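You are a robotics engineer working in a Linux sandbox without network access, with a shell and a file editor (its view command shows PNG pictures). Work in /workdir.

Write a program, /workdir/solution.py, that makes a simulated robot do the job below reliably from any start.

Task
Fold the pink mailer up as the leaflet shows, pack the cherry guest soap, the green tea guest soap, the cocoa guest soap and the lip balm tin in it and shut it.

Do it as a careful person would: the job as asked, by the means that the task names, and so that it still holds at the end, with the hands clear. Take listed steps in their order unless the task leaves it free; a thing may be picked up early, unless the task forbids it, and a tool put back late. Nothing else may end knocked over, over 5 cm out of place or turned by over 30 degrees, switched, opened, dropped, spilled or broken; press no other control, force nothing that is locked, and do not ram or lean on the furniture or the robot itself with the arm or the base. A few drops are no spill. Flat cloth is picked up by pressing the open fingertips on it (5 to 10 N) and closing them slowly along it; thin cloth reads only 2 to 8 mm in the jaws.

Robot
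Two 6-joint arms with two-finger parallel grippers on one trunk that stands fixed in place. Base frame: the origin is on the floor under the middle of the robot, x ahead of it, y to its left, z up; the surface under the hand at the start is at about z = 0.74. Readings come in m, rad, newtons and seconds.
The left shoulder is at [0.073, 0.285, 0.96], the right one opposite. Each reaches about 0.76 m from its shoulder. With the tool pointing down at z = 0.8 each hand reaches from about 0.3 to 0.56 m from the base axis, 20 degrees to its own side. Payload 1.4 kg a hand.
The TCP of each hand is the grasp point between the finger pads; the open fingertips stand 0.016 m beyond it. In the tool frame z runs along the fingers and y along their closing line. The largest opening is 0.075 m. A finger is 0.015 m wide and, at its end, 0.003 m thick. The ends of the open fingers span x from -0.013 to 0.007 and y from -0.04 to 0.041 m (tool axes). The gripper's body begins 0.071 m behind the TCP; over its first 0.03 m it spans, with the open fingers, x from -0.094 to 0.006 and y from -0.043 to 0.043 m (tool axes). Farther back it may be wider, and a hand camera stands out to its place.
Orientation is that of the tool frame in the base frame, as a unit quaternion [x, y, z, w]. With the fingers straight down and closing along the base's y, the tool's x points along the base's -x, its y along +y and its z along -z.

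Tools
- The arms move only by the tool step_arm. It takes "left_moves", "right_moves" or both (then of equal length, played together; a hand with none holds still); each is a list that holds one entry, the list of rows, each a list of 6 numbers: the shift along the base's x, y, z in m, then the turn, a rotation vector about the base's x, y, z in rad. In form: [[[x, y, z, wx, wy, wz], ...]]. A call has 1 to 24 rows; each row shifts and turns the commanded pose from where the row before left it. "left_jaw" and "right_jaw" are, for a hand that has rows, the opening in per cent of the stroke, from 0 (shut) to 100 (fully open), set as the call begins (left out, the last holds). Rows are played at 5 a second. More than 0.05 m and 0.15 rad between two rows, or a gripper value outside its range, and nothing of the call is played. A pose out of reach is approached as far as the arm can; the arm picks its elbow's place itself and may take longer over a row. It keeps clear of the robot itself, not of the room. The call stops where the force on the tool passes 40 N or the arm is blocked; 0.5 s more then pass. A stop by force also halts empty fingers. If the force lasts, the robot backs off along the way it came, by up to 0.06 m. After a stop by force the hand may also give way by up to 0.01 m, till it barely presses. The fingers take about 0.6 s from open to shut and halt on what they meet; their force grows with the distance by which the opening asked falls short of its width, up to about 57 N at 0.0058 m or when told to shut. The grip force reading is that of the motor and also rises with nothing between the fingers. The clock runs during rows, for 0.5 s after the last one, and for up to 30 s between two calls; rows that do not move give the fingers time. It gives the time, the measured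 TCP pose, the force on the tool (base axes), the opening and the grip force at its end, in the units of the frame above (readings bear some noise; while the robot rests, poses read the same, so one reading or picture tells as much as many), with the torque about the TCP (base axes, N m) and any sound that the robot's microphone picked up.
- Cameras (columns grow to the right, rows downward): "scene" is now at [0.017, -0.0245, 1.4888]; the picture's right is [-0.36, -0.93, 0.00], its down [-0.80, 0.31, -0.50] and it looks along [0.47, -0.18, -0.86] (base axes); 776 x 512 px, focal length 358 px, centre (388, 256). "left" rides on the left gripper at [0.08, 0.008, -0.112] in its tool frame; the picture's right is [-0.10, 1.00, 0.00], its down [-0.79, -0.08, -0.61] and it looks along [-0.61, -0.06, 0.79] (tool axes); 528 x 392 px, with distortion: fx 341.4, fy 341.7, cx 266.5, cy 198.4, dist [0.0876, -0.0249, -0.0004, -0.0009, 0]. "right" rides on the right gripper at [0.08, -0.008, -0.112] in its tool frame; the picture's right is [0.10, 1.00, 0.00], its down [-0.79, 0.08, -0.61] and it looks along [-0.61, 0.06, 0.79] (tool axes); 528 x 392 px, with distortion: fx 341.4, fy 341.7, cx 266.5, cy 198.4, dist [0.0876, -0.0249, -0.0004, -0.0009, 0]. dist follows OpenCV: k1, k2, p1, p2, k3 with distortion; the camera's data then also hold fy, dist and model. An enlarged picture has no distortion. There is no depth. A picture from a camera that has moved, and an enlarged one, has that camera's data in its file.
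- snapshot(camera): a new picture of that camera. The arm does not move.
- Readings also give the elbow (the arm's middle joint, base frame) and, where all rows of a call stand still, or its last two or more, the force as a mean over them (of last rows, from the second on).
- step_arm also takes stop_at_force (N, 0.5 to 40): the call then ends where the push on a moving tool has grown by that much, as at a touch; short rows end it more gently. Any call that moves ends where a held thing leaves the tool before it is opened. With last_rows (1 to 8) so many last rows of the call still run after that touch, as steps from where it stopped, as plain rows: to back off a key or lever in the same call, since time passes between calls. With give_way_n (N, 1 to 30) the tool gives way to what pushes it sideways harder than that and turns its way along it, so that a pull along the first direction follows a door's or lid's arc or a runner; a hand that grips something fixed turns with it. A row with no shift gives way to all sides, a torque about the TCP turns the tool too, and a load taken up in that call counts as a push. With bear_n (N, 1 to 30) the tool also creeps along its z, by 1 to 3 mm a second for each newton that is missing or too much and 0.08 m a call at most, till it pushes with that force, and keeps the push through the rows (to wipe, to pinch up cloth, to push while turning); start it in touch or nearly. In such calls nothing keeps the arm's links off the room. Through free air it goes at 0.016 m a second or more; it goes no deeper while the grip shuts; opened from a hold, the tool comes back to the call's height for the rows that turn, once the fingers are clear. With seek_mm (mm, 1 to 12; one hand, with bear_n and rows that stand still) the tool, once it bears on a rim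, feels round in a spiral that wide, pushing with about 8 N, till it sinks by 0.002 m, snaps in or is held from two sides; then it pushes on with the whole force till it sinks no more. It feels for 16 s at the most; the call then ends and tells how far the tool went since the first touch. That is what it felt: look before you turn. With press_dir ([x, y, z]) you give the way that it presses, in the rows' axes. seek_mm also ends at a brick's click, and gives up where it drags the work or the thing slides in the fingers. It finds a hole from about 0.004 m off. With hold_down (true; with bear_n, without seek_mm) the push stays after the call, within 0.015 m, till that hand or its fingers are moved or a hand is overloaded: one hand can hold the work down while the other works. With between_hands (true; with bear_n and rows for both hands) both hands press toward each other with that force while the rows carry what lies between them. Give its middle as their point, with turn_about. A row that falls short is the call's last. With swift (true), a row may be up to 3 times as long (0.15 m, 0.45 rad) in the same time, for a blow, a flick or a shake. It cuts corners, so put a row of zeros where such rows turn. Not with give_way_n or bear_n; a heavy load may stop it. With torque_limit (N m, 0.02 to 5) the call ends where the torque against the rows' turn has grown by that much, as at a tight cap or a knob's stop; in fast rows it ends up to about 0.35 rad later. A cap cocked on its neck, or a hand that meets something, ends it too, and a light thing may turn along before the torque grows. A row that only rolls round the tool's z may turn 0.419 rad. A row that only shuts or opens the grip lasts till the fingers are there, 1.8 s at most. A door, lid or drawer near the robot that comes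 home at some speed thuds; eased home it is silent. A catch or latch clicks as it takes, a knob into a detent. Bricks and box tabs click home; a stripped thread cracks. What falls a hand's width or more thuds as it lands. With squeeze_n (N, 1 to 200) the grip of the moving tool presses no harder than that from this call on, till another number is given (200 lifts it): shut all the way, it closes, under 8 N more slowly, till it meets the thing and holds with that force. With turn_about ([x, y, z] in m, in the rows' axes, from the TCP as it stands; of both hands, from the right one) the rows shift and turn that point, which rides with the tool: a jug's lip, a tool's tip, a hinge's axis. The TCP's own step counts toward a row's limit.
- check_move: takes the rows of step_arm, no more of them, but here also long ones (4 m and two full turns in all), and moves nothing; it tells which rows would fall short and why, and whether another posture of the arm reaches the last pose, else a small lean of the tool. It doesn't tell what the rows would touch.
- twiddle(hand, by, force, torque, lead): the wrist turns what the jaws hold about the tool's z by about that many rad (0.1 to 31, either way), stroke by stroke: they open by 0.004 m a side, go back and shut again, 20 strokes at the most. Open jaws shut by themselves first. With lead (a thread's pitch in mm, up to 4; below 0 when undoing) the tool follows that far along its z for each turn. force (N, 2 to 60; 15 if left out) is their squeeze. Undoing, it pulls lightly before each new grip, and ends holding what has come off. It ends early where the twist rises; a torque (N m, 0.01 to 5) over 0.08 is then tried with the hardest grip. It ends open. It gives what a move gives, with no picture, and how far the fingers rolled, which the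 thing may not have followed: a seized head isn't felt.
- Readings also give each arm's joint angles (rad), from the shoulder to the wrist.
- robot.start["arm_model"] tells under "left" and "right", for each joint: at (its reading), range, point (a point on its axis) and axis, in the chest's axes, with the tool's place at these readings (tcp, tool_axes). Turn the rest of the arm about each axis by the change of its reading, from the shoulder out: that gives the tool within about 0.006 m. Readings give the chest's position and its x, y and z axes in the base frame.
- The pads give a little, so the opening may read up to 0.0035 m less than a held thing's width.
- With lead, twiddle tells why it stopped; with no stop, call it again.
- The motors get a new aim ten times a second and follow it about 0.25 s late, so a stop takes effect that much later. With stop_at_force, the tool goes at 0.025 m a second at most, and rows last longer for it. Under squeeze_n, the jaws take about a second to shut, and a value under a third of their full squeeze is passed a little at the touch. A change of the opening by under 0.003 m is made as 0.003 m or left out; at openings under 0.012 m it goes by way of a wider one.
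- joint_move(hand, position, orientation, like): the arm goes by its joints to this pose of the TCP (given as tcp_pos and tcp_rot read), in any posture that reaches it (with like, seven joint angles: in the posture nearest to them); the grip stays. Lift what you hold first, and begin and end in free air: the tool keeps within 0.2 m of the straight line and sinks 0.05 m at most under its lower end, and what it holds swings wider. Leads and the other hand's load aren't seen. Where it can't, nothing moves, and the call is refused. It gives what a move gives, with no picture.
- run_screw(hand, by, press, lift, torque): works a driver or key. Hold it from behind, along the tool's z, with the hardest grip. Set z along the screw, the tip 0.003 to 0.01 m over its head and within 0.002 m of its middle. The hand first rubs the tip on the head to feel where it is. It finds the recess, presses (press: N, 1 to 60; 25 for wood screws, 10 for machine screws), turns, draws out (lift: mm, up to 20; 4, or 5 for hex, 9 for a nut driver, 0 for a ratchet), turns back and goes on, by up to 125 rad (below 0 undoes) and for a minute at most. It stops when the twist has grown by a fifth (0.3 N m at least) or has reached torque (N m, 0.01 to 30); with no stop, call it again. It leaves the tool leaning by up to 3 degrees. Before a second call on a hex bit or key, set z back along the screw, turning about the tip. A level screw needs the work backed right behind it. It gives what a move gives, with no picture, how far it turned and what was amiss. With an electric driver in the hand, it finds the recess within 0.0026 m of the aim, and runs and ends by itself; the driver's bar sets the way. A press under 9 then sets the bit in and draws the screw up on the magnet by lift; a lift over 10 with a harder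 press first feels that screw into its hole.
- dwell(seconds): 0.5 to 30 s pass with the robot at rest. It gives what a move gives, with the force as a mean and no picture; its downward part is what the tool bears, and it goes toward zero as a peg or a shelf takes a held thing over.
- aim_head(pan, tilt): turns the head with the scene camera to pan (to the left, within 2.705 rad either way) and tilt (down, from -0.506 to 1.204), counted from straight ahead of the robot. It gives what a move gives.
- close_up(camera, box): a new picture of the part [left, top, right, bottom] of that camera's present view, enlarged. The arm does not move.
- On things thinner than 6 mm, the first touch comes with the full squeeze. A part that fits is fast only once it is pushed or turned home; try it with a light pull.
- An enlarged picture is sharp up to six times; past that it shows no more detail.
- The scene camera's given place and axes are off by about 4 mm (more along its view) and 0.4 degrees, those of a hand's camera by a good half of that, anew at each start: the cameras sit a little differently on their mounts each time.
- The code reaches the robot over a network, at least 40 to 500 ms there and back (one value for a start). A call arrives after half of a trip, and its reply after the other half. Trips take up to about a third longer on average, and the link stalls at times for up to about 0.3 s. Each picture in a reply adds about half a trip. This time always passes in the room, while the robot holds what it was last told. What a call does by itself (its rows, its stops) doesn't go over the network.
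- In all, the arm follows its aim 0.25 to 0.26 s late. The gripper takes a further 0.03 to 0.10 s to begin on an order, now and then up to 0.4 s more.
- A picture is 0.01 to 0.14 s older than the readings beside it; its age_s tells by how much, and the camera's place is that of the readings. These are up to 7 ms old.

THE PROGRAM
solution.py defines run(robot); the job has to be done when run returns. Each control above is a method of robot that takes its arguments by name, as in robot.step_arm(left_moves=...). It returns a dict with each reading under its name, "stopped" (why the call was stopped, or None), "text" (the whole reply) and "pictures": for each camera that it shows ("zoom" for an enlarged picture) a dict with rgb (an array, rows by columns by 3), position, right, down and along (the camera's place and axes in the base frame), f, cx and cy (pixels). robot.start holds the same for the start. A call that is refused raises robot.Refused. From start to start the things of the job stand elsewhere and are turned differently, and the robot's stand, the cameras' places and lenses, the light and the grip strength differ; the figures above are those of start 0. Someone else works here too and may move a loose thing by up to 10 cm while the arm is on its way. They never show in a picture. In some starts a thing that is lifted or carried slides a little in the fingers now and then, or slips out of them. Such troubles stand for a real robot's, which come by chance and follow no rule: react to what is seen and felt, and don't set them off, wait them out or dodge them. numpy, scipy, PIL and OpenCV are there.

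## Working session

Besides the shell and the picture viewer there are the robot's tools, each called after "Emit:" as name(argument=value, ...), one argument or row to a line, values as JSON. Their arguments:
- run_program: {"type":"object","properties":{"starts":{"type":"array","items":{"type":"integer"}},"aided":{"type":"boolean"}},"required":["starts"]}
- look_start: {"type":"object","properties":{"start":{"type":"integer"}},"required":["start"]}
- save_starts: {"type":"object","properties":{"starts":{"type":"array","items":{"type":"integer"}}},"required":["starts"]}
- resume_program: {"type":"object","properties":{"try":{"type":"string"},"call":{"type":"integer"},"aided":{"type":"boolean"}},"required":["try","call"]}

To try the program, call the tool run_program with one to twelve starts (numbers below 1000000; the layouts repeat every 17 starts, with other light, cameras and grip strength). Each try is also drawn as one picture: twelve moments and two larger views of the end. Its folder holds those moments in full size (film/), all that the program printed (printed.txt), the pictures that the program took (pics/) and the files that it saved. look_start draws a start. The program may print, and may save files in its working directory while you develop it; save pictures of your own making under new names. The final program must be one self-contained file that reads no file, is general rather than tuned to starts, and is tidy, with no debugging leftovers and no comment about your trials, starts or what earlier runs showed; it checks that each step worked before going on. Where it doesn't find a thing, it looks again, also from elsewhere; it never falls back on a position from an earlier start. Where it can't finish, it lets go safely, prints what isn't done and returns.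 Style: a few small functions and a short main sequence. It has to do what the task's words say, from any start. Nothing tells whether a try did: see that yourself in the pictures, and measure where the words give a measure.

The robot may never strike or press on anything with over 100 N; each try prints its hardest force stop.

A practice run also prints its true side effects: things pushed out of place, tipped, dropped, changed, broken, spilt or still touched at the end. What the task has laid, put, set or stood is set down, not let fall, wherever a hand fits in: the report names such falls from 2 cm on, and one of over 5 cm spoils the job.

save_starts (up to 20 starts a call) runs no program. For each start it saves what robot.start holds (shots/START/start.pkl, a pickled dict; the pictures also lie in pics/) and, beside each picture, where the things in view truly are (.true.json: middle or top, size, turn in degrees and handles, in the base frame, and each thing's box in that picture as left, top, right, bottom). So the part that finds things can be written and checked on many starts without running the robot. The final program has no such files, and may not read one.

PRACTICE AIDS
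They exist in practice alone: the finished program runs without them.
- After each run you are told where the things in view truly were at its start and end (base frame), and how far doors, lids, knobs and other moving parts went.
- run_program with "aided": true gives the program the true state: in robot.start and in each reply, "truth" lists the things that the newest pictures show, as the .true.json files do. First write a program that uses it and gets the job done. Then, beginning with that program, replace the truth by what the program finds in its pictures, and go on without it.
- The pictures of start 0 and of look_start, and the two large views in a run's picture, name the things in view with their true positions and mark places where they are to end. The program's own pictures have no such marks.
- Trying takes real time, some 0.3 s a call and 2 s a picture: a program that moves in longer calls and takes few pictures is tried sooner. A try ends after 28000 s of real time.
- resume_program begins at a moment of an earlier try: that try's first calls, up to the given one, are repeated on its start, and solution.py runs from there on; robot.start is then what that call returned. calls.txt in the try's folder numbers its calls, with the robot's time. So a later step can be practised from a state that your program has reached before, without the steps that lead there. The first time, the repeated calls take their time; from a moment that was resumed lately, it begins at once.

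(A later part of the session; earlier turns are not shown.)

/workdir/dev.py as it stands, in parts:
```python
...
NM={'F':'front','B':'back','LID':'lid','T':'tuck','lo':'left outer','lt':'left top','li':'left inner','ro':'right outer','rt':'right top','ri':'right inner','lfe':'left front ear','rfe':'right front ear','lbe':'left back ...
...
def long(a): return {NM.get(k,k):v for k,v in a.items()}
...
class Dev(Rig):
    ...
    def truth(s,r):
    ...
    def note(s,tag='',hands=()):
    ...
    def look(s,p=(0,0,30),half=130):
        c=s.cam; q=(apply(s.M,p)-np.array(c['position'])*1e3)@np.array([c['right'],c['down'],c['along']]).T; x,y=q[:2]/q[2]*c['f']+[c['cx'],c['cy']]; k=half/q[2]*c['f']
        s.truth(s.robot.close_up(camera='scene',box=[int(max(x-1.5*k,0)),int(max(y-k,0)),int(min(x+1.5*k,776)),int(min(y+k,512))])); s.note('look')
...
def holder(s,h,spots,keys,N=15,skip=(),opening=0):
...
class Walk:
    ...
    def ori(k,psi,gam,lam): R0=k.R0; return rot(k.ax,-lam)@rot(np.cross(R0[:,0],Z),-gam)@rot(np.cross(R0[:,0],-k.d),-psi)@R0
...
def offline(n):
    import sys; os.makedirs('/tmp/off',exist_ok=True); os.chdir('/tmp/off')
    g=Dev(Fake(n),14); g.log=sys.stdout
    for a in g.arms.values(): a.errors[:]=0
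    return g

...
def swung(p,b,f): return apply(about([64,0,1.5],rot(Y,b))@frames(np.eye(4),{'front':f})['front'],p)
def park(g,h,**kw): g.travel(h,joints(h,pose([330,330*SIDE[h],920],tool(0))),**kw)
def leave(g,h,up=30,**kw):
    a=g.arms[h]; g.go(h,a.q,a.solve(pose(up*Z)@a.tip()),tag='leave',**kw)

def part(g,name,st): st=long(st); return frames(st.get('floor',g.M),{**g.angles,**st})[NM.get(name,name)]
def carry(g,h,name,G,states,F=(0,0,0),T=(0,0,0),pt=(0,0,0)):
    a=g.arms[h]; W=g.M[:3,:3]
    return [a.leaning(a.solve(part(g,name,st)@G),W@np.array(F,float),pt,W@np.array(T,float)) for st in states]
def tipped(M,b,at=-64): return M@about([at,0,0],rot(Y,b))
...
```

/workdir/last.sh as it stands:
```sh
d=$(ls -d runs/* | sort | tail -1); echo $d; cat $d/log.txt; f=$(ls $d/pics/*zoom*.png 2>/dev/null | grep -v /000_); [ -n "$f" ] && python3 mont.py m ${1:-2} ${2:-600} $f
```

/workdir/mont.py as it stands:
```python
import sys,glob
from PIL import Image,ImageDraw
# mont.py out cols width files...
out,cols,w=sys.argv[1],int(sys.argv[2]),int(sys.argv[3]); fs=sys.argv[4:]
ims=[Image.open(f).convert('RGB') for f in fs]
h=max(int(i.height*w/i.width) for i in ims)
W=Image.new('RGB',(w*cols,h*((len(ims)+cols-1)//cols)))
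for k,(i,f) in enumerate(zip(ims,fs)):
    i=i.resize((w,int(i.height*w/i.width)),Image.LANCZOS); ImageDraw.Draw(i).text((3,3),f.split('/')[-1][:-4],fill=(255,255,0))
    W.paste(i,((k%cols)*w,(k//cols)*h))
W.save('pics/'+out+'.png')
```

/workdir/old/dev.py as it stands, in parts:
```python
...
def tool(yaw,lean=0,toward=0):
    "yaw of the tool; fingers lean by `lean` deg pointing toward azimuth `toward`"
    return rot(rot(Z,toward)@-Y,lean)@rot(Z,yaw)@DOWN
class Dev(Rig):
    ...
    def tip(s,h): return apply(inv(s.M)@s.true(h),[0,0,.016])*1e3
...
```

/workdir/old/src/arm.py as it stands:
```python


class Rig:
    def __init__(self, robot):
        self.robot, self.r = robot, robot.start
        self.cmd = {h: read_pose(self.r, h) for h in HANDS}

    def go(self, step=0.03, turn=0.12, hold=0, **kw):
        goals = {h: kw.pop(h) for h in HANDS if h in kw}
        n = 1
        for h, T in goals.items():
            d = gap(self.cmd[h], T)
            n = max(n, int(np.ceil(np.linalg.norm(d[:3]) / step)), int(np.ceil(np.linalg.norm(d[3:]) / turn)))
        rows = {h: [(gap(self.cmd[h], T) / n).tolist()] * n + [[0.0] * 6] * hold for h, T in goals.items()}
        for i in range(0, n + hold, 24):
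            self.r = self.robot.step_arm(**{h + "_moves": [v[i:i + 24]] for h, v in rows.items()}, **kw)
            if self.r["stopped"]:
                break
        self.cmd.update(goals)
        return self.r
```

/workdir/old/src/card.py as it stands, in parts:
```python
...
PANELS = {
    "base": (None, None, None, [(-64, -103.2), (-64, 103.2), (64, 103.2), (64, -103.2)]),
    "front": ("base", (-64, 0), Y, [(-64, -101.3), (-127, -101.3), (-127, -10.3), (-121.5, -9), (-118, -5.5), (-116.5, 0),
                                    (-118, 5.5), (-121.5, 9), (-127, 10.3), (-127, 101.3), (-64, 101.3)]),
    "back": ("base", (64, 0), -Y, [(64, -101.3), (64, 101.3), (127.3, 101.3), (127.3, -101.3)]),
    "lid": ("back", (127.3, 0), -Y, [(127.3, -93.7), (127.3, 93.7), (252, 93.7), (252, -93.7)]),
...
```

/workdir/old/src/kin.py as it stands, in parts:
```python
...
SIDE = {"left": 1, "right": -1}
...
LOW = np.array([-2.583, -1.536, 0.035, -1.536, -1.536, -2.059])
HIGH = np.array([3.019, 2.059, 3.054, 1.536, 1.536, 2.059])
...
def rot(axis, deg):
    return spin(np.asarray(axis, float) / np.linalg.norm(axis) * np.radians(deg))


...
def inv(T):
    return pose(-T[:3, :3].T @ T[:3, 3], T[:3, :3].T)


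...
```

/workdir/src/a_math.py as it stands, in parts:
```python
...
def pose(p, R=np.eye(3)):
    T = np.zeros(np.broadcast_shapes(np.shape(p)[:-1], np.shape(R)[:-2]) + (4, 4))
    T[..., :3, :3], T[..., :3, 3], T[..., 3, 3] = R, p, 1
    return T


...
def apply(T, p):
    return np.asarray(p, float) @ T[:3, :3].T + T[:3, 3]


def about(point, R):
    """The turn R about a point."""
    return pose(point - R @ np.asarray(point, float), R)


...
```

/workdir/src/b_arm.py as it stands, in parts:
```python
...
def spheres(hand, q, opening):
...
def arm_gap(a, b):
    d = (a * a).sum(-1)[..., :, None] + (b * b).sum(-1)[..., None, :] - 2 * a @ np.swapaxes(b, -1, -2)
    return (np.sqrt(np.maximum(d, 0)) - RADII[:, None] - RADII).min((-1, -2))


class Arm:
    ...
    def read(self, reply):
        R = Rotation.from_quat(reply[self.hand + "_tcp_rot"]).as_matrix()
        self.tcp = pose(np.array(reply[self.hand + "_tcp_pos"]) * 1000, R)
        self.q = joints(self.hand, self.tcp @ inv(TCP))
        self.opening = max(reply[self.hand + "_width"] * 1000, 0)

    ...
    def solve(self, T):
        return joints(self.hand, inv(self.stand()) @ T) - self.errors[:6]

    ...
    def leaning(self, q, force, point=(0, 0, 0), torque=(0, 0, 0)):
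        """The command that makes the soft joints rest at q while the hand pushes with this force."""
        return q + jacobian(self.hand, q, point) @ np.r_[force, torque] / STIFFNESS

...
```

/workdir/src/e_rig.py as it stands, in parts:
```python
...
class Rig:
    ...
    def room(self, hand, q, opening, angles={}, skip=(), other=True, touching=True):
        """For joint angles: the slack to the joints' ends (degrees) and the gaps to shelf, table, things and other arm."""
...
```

Emit:
resume_program(
  try="runs/044_start14",
  call=14,
  aided=true,
)

```text
start 14: the program crashed; ended at 33 s after 4 calls; force stops 0; side effects: mailer front is still touched; picture: runs/045_start14/film.png
truly, at the start (base frame, m): pink mailer middle [0.412, -0.109, 0.741], turned -109.0 degrees; cherry guest soap middle [0.509, 0.232, 0.757], turned 64.0 degrees; pink mailer inside top [0.416, -0.11, 0.743], turned -109.0 degrees; green tea guest soap middle [0.419, 0.276, 0.757], turned 64.0 degrees; cocoa guest soap middle [0.371, -0.4, 0.757], turned -90.0 degrees; lip balm tin middle [0.471, -0.4, 0.757], turned -90.0 degrees; pink mailer right outer wall middle [0.367, -0.236, 0.741], turned to 0.0 degrees (shut 90.0, open 0.0); pink mailer right wall top middle [0.356, -0.269, 0.741], turned to 0.0 degrees (shut 90.0, open 0.0); pink mailer right inner wall middle [0.344, -0.302, 0.741], turned to 0.0 degrees (shut 90.0, open 0.0); pink mailer right back ear middle [0.458, -0.261, 0.741], turned to 0.0 degrees (shut 90.0, open 0.0); pink mailer right front ear middle [0.28, -0.199, 0.741], turned to -0.0 degrees (shut 90.0, open 0.0); sample board middle [0.421, -0.4, 0.744], turned -90.0 degrees; pink mailer back wall middle [0.502, -0.14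, 0.741], turned to -0.0 degrees (shut 90.0, open 0.0); pink mailer front wall middle [0.322, -0.077, 0.741], turned to 0.0 degrees (shut 90.0, open 0.0); pink mailer right lid wing middle [0.554, -0.281, 0.741], turned to 0.0 degrees (shut 90.0, open 0.0); pink mailer left front ear middle [0.365, 0.044, 0.741], turned to -0.0 degrees (shut 90.0, open 0.0)
truly, at the end (base frame, m): pink mailer middle [0.401, -0.108, 0.776], turned -109.0 degrees; cherry guest soap middle [0.509, 0.232, 0.757], turned 64.0 degrees; pink mailer inside top [0.405, -0.109, 0.775], turned -109.0 degrees; green tea guest soap middle [0.419, 0.276, 0.757], turned 64.0 degrees; cocoa guest soap middle [0.371, -0.4, 0.757], turned -90.0 degrees; lip balm tin middle [0.471, -0.4, 0.757], turned -90.0 degrees; pink mailer front wall middle [0.351, -0.09, 0.837], turned to 69.4 degrees (shut 90.0, open 0.0); pink mailer left front ear middle [0.393, 0.031, 0.836], turned to -0.0 degrees (shut 90.0, open 0.0); pink mailer left outer wall middle [0.445, 0.02, 0.776], turned to 0.8 degrees (shut 90.0, open 0.0); pink mailer left wall top middle [0.456, 0.053, 0.777], turned to -0.0 degrees (shut 90.0, open 0.0); pink mailer right front ear middle [0.309, -0.212, 0.836], turned to -0.0 degrees (shut 90.0, open 0.0); pink mailer right inner wall middle [0.335, -0.301, 0.777], turned to -0.0 degrees (shut 90.0, open 0.0); pink mailer right wall top middle [0.346, -0.268, 0.777], turned to -0.0 degrees (shut 90.0, open 0.0); pink mailer left inner wall middle [0.468, 0.085, 0.777], turned to -0.0 degrees (shut 90.0, open 0.0); pink mailer back wall middle [0.484, -0.136, 0.744], turned to 25.0 degrees (shut 90.0, open 0.0); pink mailer right outer wall middle [0.357, -0.235, 0.776], turned to 0.8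 degrees (shut 90.0, open 0.0)
truly, parts that move: pink mailer right outer wall turns from 90 (shut) to 0 (open) degrees: 0 at the start, 0 to 1.3 on the way, 0.8 at the end; pink mailer right wall top turns from 90 (shut) to 0 (open) degrees: 0 at the start, 0 to 0 on the way, -0 at the end; pink mailer right inner wall turns from 90 (shut) to 0 (open) degrees: 0 at the start, 0 to 0 on the way, -0 at the end; pink mailer right back ear turns from 90 (shut) to 0 (open) degrees: 0 at the start, 0 to 0 on the way, 0 at the end; pink mailer right front ear turns from 90 (shut) to 0 (open) degrees: -0 at the start, -0 to -0 on the way, -0 at the end; pink mailer back wall turns from 90 (shut) to 0 (open) degrees: -0 at the start, -0 to 44.4 on the way, 25 at the end; pink mailer front wall turns from 90 (shut) to 0 (open) degrees: 0 at the start, 0 to 69.4 on the way, 69.4 at the end; pink mailer right lid wing turns from 90 (shut) to 0 (open) degrees: 0 at the start, 0 to 0 on the way, 0 at the end
Traceback (most recent call last):
  File "solution.py", line 7, in run
    g.go(h,*carry(g,h,'F',G,[{'F':f} for f in (80,95,108)],F=[0,0,-3],T=[0,250,0]),tag='fold')
    ~~~~^^^^^^^^^^^^^^^^^^^^^^^^^^^^^^^^^^^^^^^^^^^^^^^^^^^^^^^^^^^^^^^^^^^^^^^^^^^^^^^^^^^^^^
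  File "/workdir/src/e_rig.py", line 73, in go
    return self.play({hand: path or [self.arms[hand].aim]}, **options)
           ~~~~~~~~~^^^^^^^^^^^^^^^^^^^^^^^^^^^^^^^^^^^^^^^^^^^^^^^^^^
  File "<string>", line 52, in play
Exception: reach
```

```bash
cd /workdir && sh last.sh
```

```text
runs/045_start14
[[  0.    0.    1.  -96.6]
 [  1.    0.   -0.   50.6]
 [ -0.    1.   -0.    2.2]
 [  0.    0.    0.    1. ]]
15 leave r[90.2  4.7 52.3] P[ 0.1 -1.3  1.7] F=6.8 B=35.5 LID=4.9 M([0.438, -0.12, 0.795], -109.0, 42)
16  r[   0.2 -236.8  175.5] P[-0.2 -0.3  1.6] 
17 lower l[-72.3  49.9  56.7] P[-0.7  0.1 -3.8] w2.2/59 F=53.5 B=16.5 ro=0.8 M([0.416, -0.112, 0.755], -109.0, 12)
18 fold l[-65.   50.2  98.7] P[0. 0. 0.] w2.2/60 F=69.4 B=25 M([0.401, -0.108, 0.776], -109.0, 28) [left hand out of reach, approached as far as the arm can: row 9 (row 9: joint 4 at its end (1 is at the shoulder); short by 0.021 m and 0.017 rad)]
```

```bash
cd /workdir && cat > /tmp/t3.py <<'E'
exec(open('/workdir/dev.py').read())
g=offline(14); g.clutter={}
def grip(name,p,ang,flip):
    "hand pose in the flat drawing: pointing along azimuth ang in the card's plane"
    z=rot(Z,ang)@X; y=Z*flip; return pose([*p,1.5],np.c_[np.cross(y,z),y,z])
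for h in SIDE:
 s=SIDE[h]
 for yc,yaw in ((-109,-19),(-180,0),(0,0),(40,22),(-100,25),(40,-43)):
  for gam in (0,25):
    G=grip('F',(-97,50*s),-s*gam,s); row=[]
    for xc in (320,340,360,380,400,420,440):
        M=pose([xc,yc,740],rot(Z,yaw)); q=np.array([g.arms[h].solve(part(g,'F',{'floor':M,'F':f})@G) for f in (70,90,108)])
        m=g.room(h,q,3,other=False,skip=PANELS); row.append(f'{m[:,0].min():4.0f}/{m[:,1].min():3.0f}')
    print(h,yc,yaw,gam,' '.join(row))
E
python3 /tmp/t3.py
```

```text
left -109 -19 0   11/-15    7/ -6    0/ 14  -36/ 34  -95/ 54 -158/ -7 -223/-48
left -109 -19 25   36/-15   32/  2   28/ 22   23/ 42   18/ 62   11/ 82  -31/102
left -180 0 0 -108/-21 -157/ -7 -209/-48 -265/-14 -324/ 53 -387/ 31 -452/-31
left -180 0 25   48/-20   42/-12   36/  8   28/ 28   19/ 48    5/ 68  -46/ 88
left 0 0 0   32/-21   30/ -3   27/ 17   23/ 37   20/ 53   16/ 71   11/ 89
left 0 0 25   25/-20   27/-12   30/  8   33/ 28   36/ 48   40/ 68   36/ 88
left 40 22 0   42/-15   40/-14   37/-11   34/  7   30/ 27   27/ 47   23/ 67
left 40 22 25   28/-22   30/-20   32/-17   34/  3   37/ 23   40/ 43   43/ 63
left -100 25 0   29/-15   26/-14   22/-13   17/  4    3/ 23  -49/ 43 -114/ 63
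left -100 25 25   64/-22   66/-20   66/-20   65/ -3   63/ 17   58/ 37   52/ 57
left 40 -43 0   25/ -8   26/ 12   24/ 32   21/ 52   19/ 72   16/ 92   12/112
left 40 -43 25    9/ 20    6/ 40    5/ 60    3/ 80    1/100    0/120   -4/140
right -109 -19 0   38/-17   40/-14   39/ -7   36/ 12   33/ 31   30/ 51   27/ 71
right -109 -19 25   12/-22   14/-20   17/-10   20/ 10   23/ 30   27/ 50   31/ 70
right -180 0 0   12/-21   15/ -3   19/ 17   22/ 37   26/ 53   29/ 71   26/ 89
right -180 0 25    1/-20    5/-12    9/  8   14/ 28   18/ 48   23/ 68   27/ 88
right 0 0 0   32/-21   30/ -3   27/ 17   23/ 37   20/ 53   16/ 71   11/ 89
right 0 0 25   25/-20   27/-12   30/  8   33/ 28   36/ 48   40/ 68   36/ 88
right 40 22 0   23/-15   20/ -5   17/ 15   13/ 35    9/ 55    3/ 75   -8/ 95
right 40 22 25   30/-14   33/  6   29/ 26   25/ 46   21/ 66   16/ 86   10/106
right -100 25 0   17/-15   20/ -4   24/ 16   27/ 36   25/ 56   22/ 76   19/ 96
right -100 25 25   15/-10   20/ 10   19/ 30   18/ 50   16/ 70   15/ 90   14/110
right 40 -43 0   26/-14   26/-14   25/-14   24/ -9   22/ 10   20/ 30   15/ 50
right 40 -43 25   50/-22   53/-20   57/-20   61/-20   63/-13   64/  7   65/ 27
```

```bash
cd /workdir && cat > solution.py <<'E'
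exec(open('/workdir/dev.py').read())
def run(robot):
    g=Dev(robot,14,('044_start14',9)); h='left'; o='right'; arm=g.arms[h]; g.M=pose([412,-109,740],rot(Z,-19)); g.frozen=1
    k=Walk(g,h,(-127,54),(-1,0),tool(-90),w=75); E=k.E; W=g.M[:3,:3]
    def at(b,f,D,gam,lam,w): 
        pt=np.array([0,np.sign(k.L[1])*w/2,-D]); return k.q(swung(E,b,f),k.ori(0,gam,lam),pt),pt
    def sw(b,f,D,gam,lam,w,R,**kw):
        q,pt=at(b,f,D,gam,lam,w); F=rot(Y,b)@[R,0,1.3]; return arm.leaning(q,W@F,pt)
    g.go(h,sw(8,3,8,25,40,75,3),sw(16,5,12,25,40,75,3),sw(30,8,25,25,40,75,2),step=20,tag='b30')
    g.go(h,sw(44,8,38,25,38,25,1),jaw=25,step=20,tag='b42')
    g.go(h,sw(44,8,38,25,38,3,0),jaw=0,rest=2,tag='grip')
    G=inv(part(g,'F',{'floor':g.M@about([64,0,1.5],rot(Y,g.angles['back']))}))@arm.tip(); print(G,file=g.log)
    leave(g,o,60); park(g,o)
    g.M=pose([400,-105,740],rot(Z,-19))
    g.go(h,*carry(g,h,'F',G,[{'floor':g.M@about([64,0,1.5],rot(Y,b)),'F':f} for b,f in ((25,35),(8,60))],F=[0,0,-1],T=[0,200,0]),*carry(g,h,'F',G,[{'F':f} for f in (80,95,108)],F=[0,0,-4],T=[0,250,0]),tag='fold')
    g.look((0,0,60),190)
    g.go(h,*carry(g,h,'F',G,[{'F':85}],F=[0,0,-1]),tag='relax')
    g.frozen=0; g.truth(g.reply); g.note()
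    G=inv(part(g,'F',{}))@arm.tip(); print(G,file=g.log)
    pickle.dump(G,open('/workdir/G.pkl','wb'))
E
```

```text
(no output)
```

Emit:
resume_program(
  try="runs/044_start14",
  call=9,
  aided=true,
)

```text
start 14: the program ran to its end; ended at 32 s after 8 calls; force stops 0; side effects: mailer front is still touched; picture: runs/046_start14/film.png
truly, at the start (base frame, m): pink mailer middle [0.412, -0.109, 0.741], turned -109.0 degrees; cherry guest soap middle [0.509, 0.232, 0.757], turned 64.0 degrees; pink mailer inside top [0.416, -0.11, 0.743], turned -109.0 degrees; green tea guest soap middle [0.419, 0.276, 0.757], turned 64.0 degrees; cocoa guest soap middle [0.371, -0.4, 0.757], turned -90.0 degrees; lip balm tin middle [0.471, -0.4, 0.757], turned -90.0 degrees; pink mailer right outer wall middle [0.367, -0.236, 0.741], turned to 0.0 degrees (shut 90.0, open 0.0); pink mailer right wall top middle [0.356, -0.269, 0.741], turned to 0.0 degrees (shut 90.0, open 0.0); pink mailer right inner wall middle [0.344, -0.302, 0.741], turned to 0.0 degrees (shut 90.0, open 0.0); pink mailer right back ear middle [0.458, -0.261, 0.741], turned to 0.0 degrees (shut 90.0, open 0.0); pink mailer right front ear middle [0.28, -0.199, 0.741], turned to -0.0 degrees (shut 90.0, open 0.0); sample board middle [0.421, -0.4, 0.744], turned -90.0 degrees; pink mailer back wall middle [0.502, -0.14, 0.741], turned to -0.0 degrees (shut 90.0, open 0.0); pink mailer front wall middle [0.322, -0.077, 0.741], turned to 0.0 degrees (shut 90.0, open 0.0); pink mailer right lid wing middle [0.554, -0.281, 0.741], turned to 0.0 degrees (shut 90.0, open 0.0); pink mailer left front ear middle [0.365, 0.044, 0.741], turned to -0.0 degrees (shut 90.0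, open 0.0)
truly, at the end (base frame, m): pink mailer middle [0.403, -0.107, 0.742], turned -109.0 degrees; cherry guest soap middle [0.509, 0.232, 0.757], turned 64.0 degrees; pink mailer inside top [0.406, -0.109, 0.743], turned -109.0 degrees; green tea guest soap middle [0.419, 0.276, 0.757], turned 64.0 degrees; cocoa guest soap middle [0.371, -0.4, 0.757], turned -90.0 degrees; lip balm tin middle [0.471, -0.4, 0.757], turned -90.0 degrees; pink mailer front wall middle [0.339, -0.086, 0.773], turned to 85.2 degrees (shut 90.0, open 0.0); pink mailer left front ear middle [0.381, 0.036, 0.772], turned to -0.0 degrees (shut 90.0, open 0.0); pink mailer left outer wall middle [0.446, 0.021, 0.742], turned to 0.7 degrees (shut 90.0, open 0.0); pink mailer left wall top middle [0.457, 0.054, 0.742], turned to -0.0 degrees (shut 90.0, open 0.0); pink mailer back wall middle [0.492, -0.138, 0.751], turned to 17.5 degrees (shut 90.0, open 0.0); pink mailer right front ear middle [0.298, -0.208, 0.773], turned to -0.0 degrees (shut 90.0, open 0.0); pink mailer left inner wall middle [0.468, 0.086, 0.742], turned to -0.0 degrees (shut 90.0, open 0.0); pink mailer left back ear middle [0.532, -0.015, 0.751], turned to 0.3 degrees (shut 90.0, open 0.0); pink mailer right inner wall middle [0.337, -0.301, 0.744], turned to -0.0 degrees (shut 90.0, open 0.0); pink mailer right outer wall middle [0.359, -0.235, 0.743], turned to 0.7 degrees (shut 90.0, open 0.0)
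truly, parts that move: pink mailer right outer wall turns from 90 (shut) to 0 (open) degrees: 0 at the start, 0 to 1.3 on the way, 0.7 at the end; pink mailer right wall top turns from 90 (shut) to 0 (open) degrees: 0 at the start, 0 to 0 on the way, -0 at the end; pink mailer right inner wall turns from 90 (shut) to 0 (open) degrees: 0 at the start, 0 to 0 on the way, -0 at the end; pink mailer right back ear turns from 90 (shut) to 0 (open) degrees: 0 at the start, 0 to 0 on the way, 0 at the end; pink mailer right front ear turns from 90 (shut) to 0 (open) degrees: -0 at the start, -0 to -0 on the way, -0 at the end; pink mailer back wall turns from 90 (shut) to 0 (open) degrees: -0 at the start, -0 to 46.8 on the way, 17.5 at the end; pink mailer front wall turns from 90 (shut) to 0 (open) degrees: 0 at the start, 0 to 106.7 on the way, 85.2 at the end; pink mailer right lid wing turns from 90 (shut) to 0 (open) degrees: 0 at the start, 0 to 0 on the way, 0 at the end
```

```bash
cd /workdir && sh last.sh 1 800
```

```text
runs/046_start14
10 b30 l[-70.2  52.7  89.3] P[ 2.8 -0.4  1.6] w75.0/0 B=22 F=5.7 lo=1.2 M([0.416, -0.11, 0.766], -109.0, 22)
11 b42 l[-40.6  41.7 121.2] P[ 4.  -1.3 -2.3] w25.3/1 B=43.3 ro=1.3 M([0.429, -0.115, 0.786], -109.0, 44)
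12 grip l[-42.1  40.  120.5] P[ 3.2 -1.3 -1.2] w2.2/59 B=46.8 F=5.2 M([0.431, -0.116, 0.789], -109.0, 47)
[[  0.4  -0.    0.9 -95.6]
 [  0.9   0.   -0.4  40. ]
 [ -0.    1.    0.    2.8]
 [  0.    0.    0.    1. ]]
13 leave r[90.6  5.5 52.3] P[ 0.2 -1.2  1.3] F=6.5 B=37.1 LID=5 M([0.44, -0.123, 0.799], -109.0, 44)
14  r[   3.  -235.8  174.2] P[-0.5 -0.2  0.9] 
15 fold l[-53.4  38.2  31.9] P[-0.8  0.4 -2.2] w2.2/59 F=106.7 lo=0.7 B=17.6 ro=0.7 M([0.403, -0.108, 0.742], -108.0, 0)
16 look   M([0.403, -0.108, 0.741], -108.0, 0)
17 relax l[-63.6  38.7  33.6] P[ 1.  -0.8 -3.9] w2.2/59 F=85.2 M([0.403, -0.107, 0.742], -109.0, 0)
17   
[[  0.4   0.    0.9 -96.3]
 [  0.9   0.   -0.4  39.6]
 [ -0.    1.    0.    1.1]
 [  0.    0.    0.    1. ]]
```

View /workdir/pics/m.png

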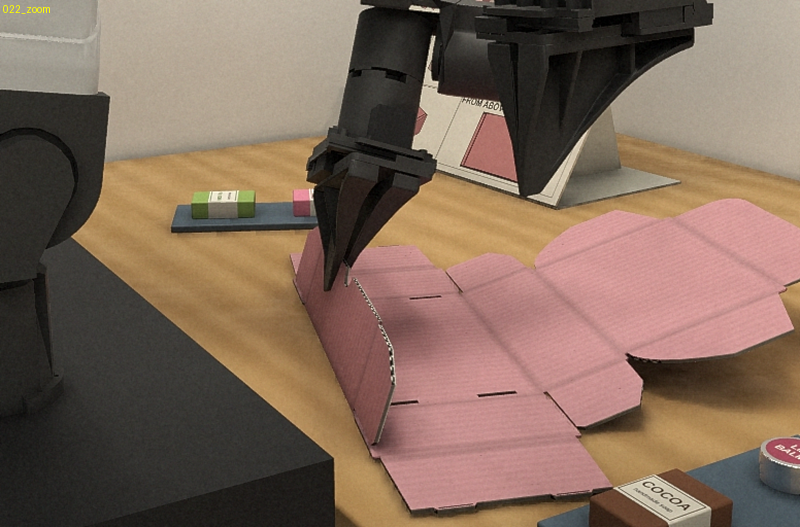

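```bash
cd /workdir
cat >> dev.py <<'E'
def grip(p,ang,flip):
    "hand pose in the flat drawing: pointing along azimuth ang in the card's plane"
    z=rot(Z,ang)@X; y=Z*flip; return pose([*p,1.5],np.c_[np.cross(y,z),y,z])
E
cat > /tmp/t4.py <<'E'
exec(open('/workdir/dev.py').read())
g=offline(14); g.clutter={}
for xc,yc,yaw in ((400,-105,-19),(400,-180,0),(400,0,0),(400,40,22),(400,-100,25)):
 M=g.M=pose([xc,yc,740],rot(Z,yaw))
 for h in SIDE:
  s=SIDE[h]; o=OTHER[h]; GA=grip((-96,-40*s),s*25,-s); res=[]
  for beta in (12,20,28):
   sts=[{'floor':tipped(M,-beta),'F':85,'B':17},{'floor':tipped(M,-beta/2),'F':80,'B':50},{'F':75,'B':80},{'F':70,'B':108}]
   qa=[g.arms[o].solve(part(g,'F',st)@GA) for st in sts]
   ma=np.min([g.room(o,q,3,long(st),['front'],False) for q,st in zip(qa,sts)],0)
   for u in (170,190,210):
    for da in range(-60,61,10):
     for flip in (1,-1):
      G=grip((u,s*115),-90*s+s*da,flip); m=np.full(5,999.)
      for i,(st,q0) in enumerate(zip(sts,qa)):
        q=g.arms[h].solve(part(g,h+' wing',st)@G); op=50 if i==0 else 3
        r=g.room(h,q,op,long(st),[h+' wing','lid'],False); r[4]=arm_gap(spheres(h,q,op),spheres(o,q0,3)); m=np.minimum(m,r)
      res.append((np.minimum(m/[12,25,15,12,30],2).min(),beta,u,da,flip,m,ma))
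  res.sort(key=lambda r:-r[0]); print((xc,yc,yaw),h,*[f'{r[0]:.1f} b{r[1]} u{r[2]} da{r[3]} f{r[4]} {r[5]} A{r[6]}' for r in res[:1]])
E
python3 /tmp/t4.py
```

```text
(400, -105, -19) left -12.2 b28 u210 da20 f-1 [-146.3   38.6   74.9   50.8  160.9] A[19.1 -4.5 49.7 27.7 99. ]
(400, -105, -19) right 0.6 b28 u170 da-10 f-1 [  7.2  87.9  17.9  14.9 158.1] A[43.4 31.3 49.7 27.7 99. ]
(400, -180, 0) left 1.1 b28 u170 da-10 f-1 [ 13.2 117.5  26.3  31.  158.1] A[ 3.5  5.3 49.7 27.7 99. ]
(400, -180, 0) right -9.0 b12 u210 da30 f-1 [-107.9  157.8  -98.7  -37.6  157.5] A[61.1 48.7 58.  27.7 99. ]
(400, 0, 0) left -0.1 b28 u190 da0 f-1 [ -1.6 102.3  21.4  22.2 151.2] A[28.3  5.3 49.7 27.7 99. ]
(400, 0, 0) right -0.1 b28 u190 da0 f1 [ -1.6 102.3  21.4  22.2 151.2] A[28.3  5.3 49.7 27.7 99. ]
(400, 40, 22) left 1.0 b28 u170 da-30 f-1 [ 12.5  83.8  78.3  36.9 144.4] A[30.9 34.9 49.7 27.7 99. ]
(400, 40, 22) right -28.4 b12 u210 da40 f1 [-341.1  -49.    37.6  100.9  175.7] A[39.1 27.2 58.  27.7 99. ]
(400, -100, 25) left 2.0 b28 u210 da-40 f-1 [ 25.4  85.  142.9  30.1 138.5] A[17.6 39.  49.7 26.8 99. ]
(400, -100, 25) right -33.4 b12 u210 da50 f1 [-400.8  -35.4 -193.   -18.5  108.4] A[70.  21.  58.  27.7 99. ]
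```

```bash
cd /workdir && cat >> dev.py <<'E'

GOOD=np.array([14,25,12,10,30.])
def worry(m): 
    x=np.maximum(1-m/GOOD,0); return (x*x*8+x*2).sum(-1)+np.maximum(1-m/(2.5*GOOD),0).sum(-1)*.3
FING=np.array([(x,y*s_,z) for z,xs,y in ((0,(-6,6),3),(-10,(-14,6),4),(-20,(-23,6),5.5),(-30,(-31,6),7),(-42,(-41,6),11)) for x in xs for s_ in (1,-1)],float)
def key(g,panel,P,st,also=(),cost=None,back=0,Rs=ANY_WAY,face=-1):
    "the closed fingers under a panel"
    T=part(g,panel,st); W=g.M[:3,:3]; R=W@Rs; Rl=T[:3,:3].T@R; pts=np.array([*P,0])+FING@Rl.transpose(0,2,1)
    ins=np.min([(pts[...,:2]@PRISMS[NM.get(n,n)][:8,:2].T+PRISMS[NM.get(n,n)][:8,3]).max(-1) for n in (panel,*also)],0)<2
    t=np.where(ins,-face*pts[...,2],-99).max(1)+back
    tip=np.c_[np.tile(P,(len(R),1)),face*t+(3 if face>0 else 0)]
    c=np.where(-face*Rl[:,2,2]>-.72,0,np.inf)+t/40+(0 if cost is None else cost(Rs))
    return dict(T=pose(apply(T,tip),R),c=c,st=long(st),n=-face*T[:3,2])
def sweep(g,h,keys,opening=0,other=False,skip=(),K=150,wd=1.5):
    a=g.arms[h]; best=None; t0=time.time()
    for k in keys:
        q=a.solve(k['T']); ok=(np.minimum(q-LOW,HIGH-q).min(1)>.08)&np.isfinite(k['c']); q=q[ok]; idx=np.nonzero(ok)[0]
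        m=g.room(h,q,k.get('w',opening),k['st'],[NM.get(n,n) for n in k.get('skip',skip)],other); c=worry(m)+k['c'][ok]
        if best is not None:
            D=(q*q).sum(1)[:,None]+(pq*pq).sum(1)-2*q@pq.T; D=D*wd+best; frm=D.argmin(1); c=c+D.min(1)
        else: frm=np.zeros(len(q),int)
        top=np.argsort(c)[:K*4]; best,pq=c[top],q[top]; k.update(q=pq,frm=frm[top],m=m[top],idx=idx[top])
    i=0; out=[]
    for k in keys[::-1]:
        R=g.M[:3,:3].T@k['T'][k['idx'][i],:3,:3]; out.append((k['q'][i],f"lean {np.degrees(np.arccos(-R[2,2])):.0f} to {np.degrees(np.arctan2(R[1,2],R[0,2])):.0f} x{np.degrees(np.arctan2(R[1,0],R[0,0])):.0f} {k['m'][i]}")); i=k['frm'][i]
    print(f'   sweep {h} cost {best[0]:.1f} {time.time()-t0:.1f}s',*['\n       '+o[1] for o in out[::-1]],file=g.log,flush=True)
    return [o[0] for o in out[::-1]],best[0]
def back_keys(g,h,B0):
    s=SIDE[h]; wn=h+' wing'; ks=[key(g,'lid',(195,s*175),{'B':B0},(wn,),back=0)]
    ks=[key(g,'lid',(195,s*v),{'B':B,'LID':L},(wn,),back=bk) for B,L,v,bk in ((B0,0,125,8),(B0+12,6,115,0),(50,13,108,0),(72,13,98,0),(92,13,85,0),(108,13,78,0))]
    return ks
E
cat > /tmp/t5.py <<'E'
exec(open('/workdir/dev.py').read())
g=offline(14); g.clutter={}; g.angles={'front':82}
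for xc,yc,yaw in ((403,-107,-19),(400,0,0)):
 M=g.M=pose([xc,yc,740],rot(Z,yaw))
 for h in SIDE:
  s=SIDE[h]; ks=back_keys(g,h,17); qs,c=sweep(g,h,ks)
  g.holder(OTHER[h],[(u,v*s,abs(v-60)/60+abs(u-20)/40) for u in (-20,0,20) for v in (-60,-30,0,30)],[(q,0,k['st']) for q,k in zip(qs,ks)],N=13)
E
python3 /tmp/t5.py
```

```text
   sweep left cost 50.3 0.1s 
       lean 60 to -40 x-140 [ 16.4 202.5   6.8   3.5  99. ] 
       lean 80 to -40 x-131 [ 34.8 193.8  15.5  -0.2  99. ] 
       lean 90 to -60 x-150 [ 25.5 202.5  54.5   1.8  99. ] 
       lean 80 to -80 x-163 [ 11.3 218.3  59.4   1.9  99. ] 
       lean 30 to -60 x-150 [ 22.5 201.6 159.5   2.9  99. ] 
       lean 30 to -80 x-153 [ 25.  188.7 144.7  12.6  99. ]
   holder right [ 0. 30.] lean 30 toward 0 lag 0.13 [ 61.  110.7  28.9  -3.9  -6.3] 1.3s
   sweep right cost 21.2 0.1s 
       lean 50 to 80 x167 [ 39.6 221.7   9.8   9.6  99. ] 
       lean 60 to 80 x160 [ 29.8 218.4  32.    1.8  99. ] 
       lean 60 to 100 x136 [ 25.  235.2  56.3   3.   99. ] 
       lean 40 to 120 x139 [ 11.5 249.6 121.2   7.5  99. ] 
       lean 50 to 120 x143 [ 16.4 210.  104.2  16.4  99. ] 
       lean 50 to 120 x143 [ 25.9 176.7  94.4  19.4  99. ]
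   holder left [-20. -30.] lean 20 toward 0 lag 0.09 [32.8 80.3 32.4 -1.4 26.3] 0.5s
   sweep left cost 28.2 0.1s 
       lean 70 to -80 x-173 [ 13.  227.1  11.    7.4  99. ] 
       lean 60 to -80 x-160 [ 12.7 235.   32.    1.8  99. ] 
       lean 70 to -80 x-179 [ 21.5 248.9  92.1   2.4  99. ] 
       lean 40 to -80 x157 [ 41.  217.5 150.3   2.8  99. ] 
       lean 40 to -100 x154 [ 26.  192.9 154.2  12.   99. ] 
       lean 40 to -100 x154 [ 35.7 155.7 145.3  19.4  99. ]
   holder right [-20.  30.] lean 20 toward 0 lag 0.10 [56.2 97.3 32.4 -3.5 26.1] 1.1s
   sweep right cost 28.2 0.1s 
       lean 70 to 80 x173 [ 13.  227.1  11.    7.4  99. ] 
       lean 60 to 80 x160 [ 12.7 235.   32.    1.8  99. ] 
       lean 70 to 80 x179 [ 21.5 248.9  92.1   2.4  99. ] 
       lean 40 to 80 x-157 [ 41.  217.5 150.3   2.8  99. ] 
       lean 40 to 100 x-154 [ 26.  192.9 154.2  12.   99. ] 
       lean 40 to 100 x-154 [ 35.7 155.7 145.3  19.4  99. ]
   holder left [  0. -30.] lean 30 toward 0 lag 0.12 [61.1 83.6 28.9 -3.9 29.5] 1.1s
```

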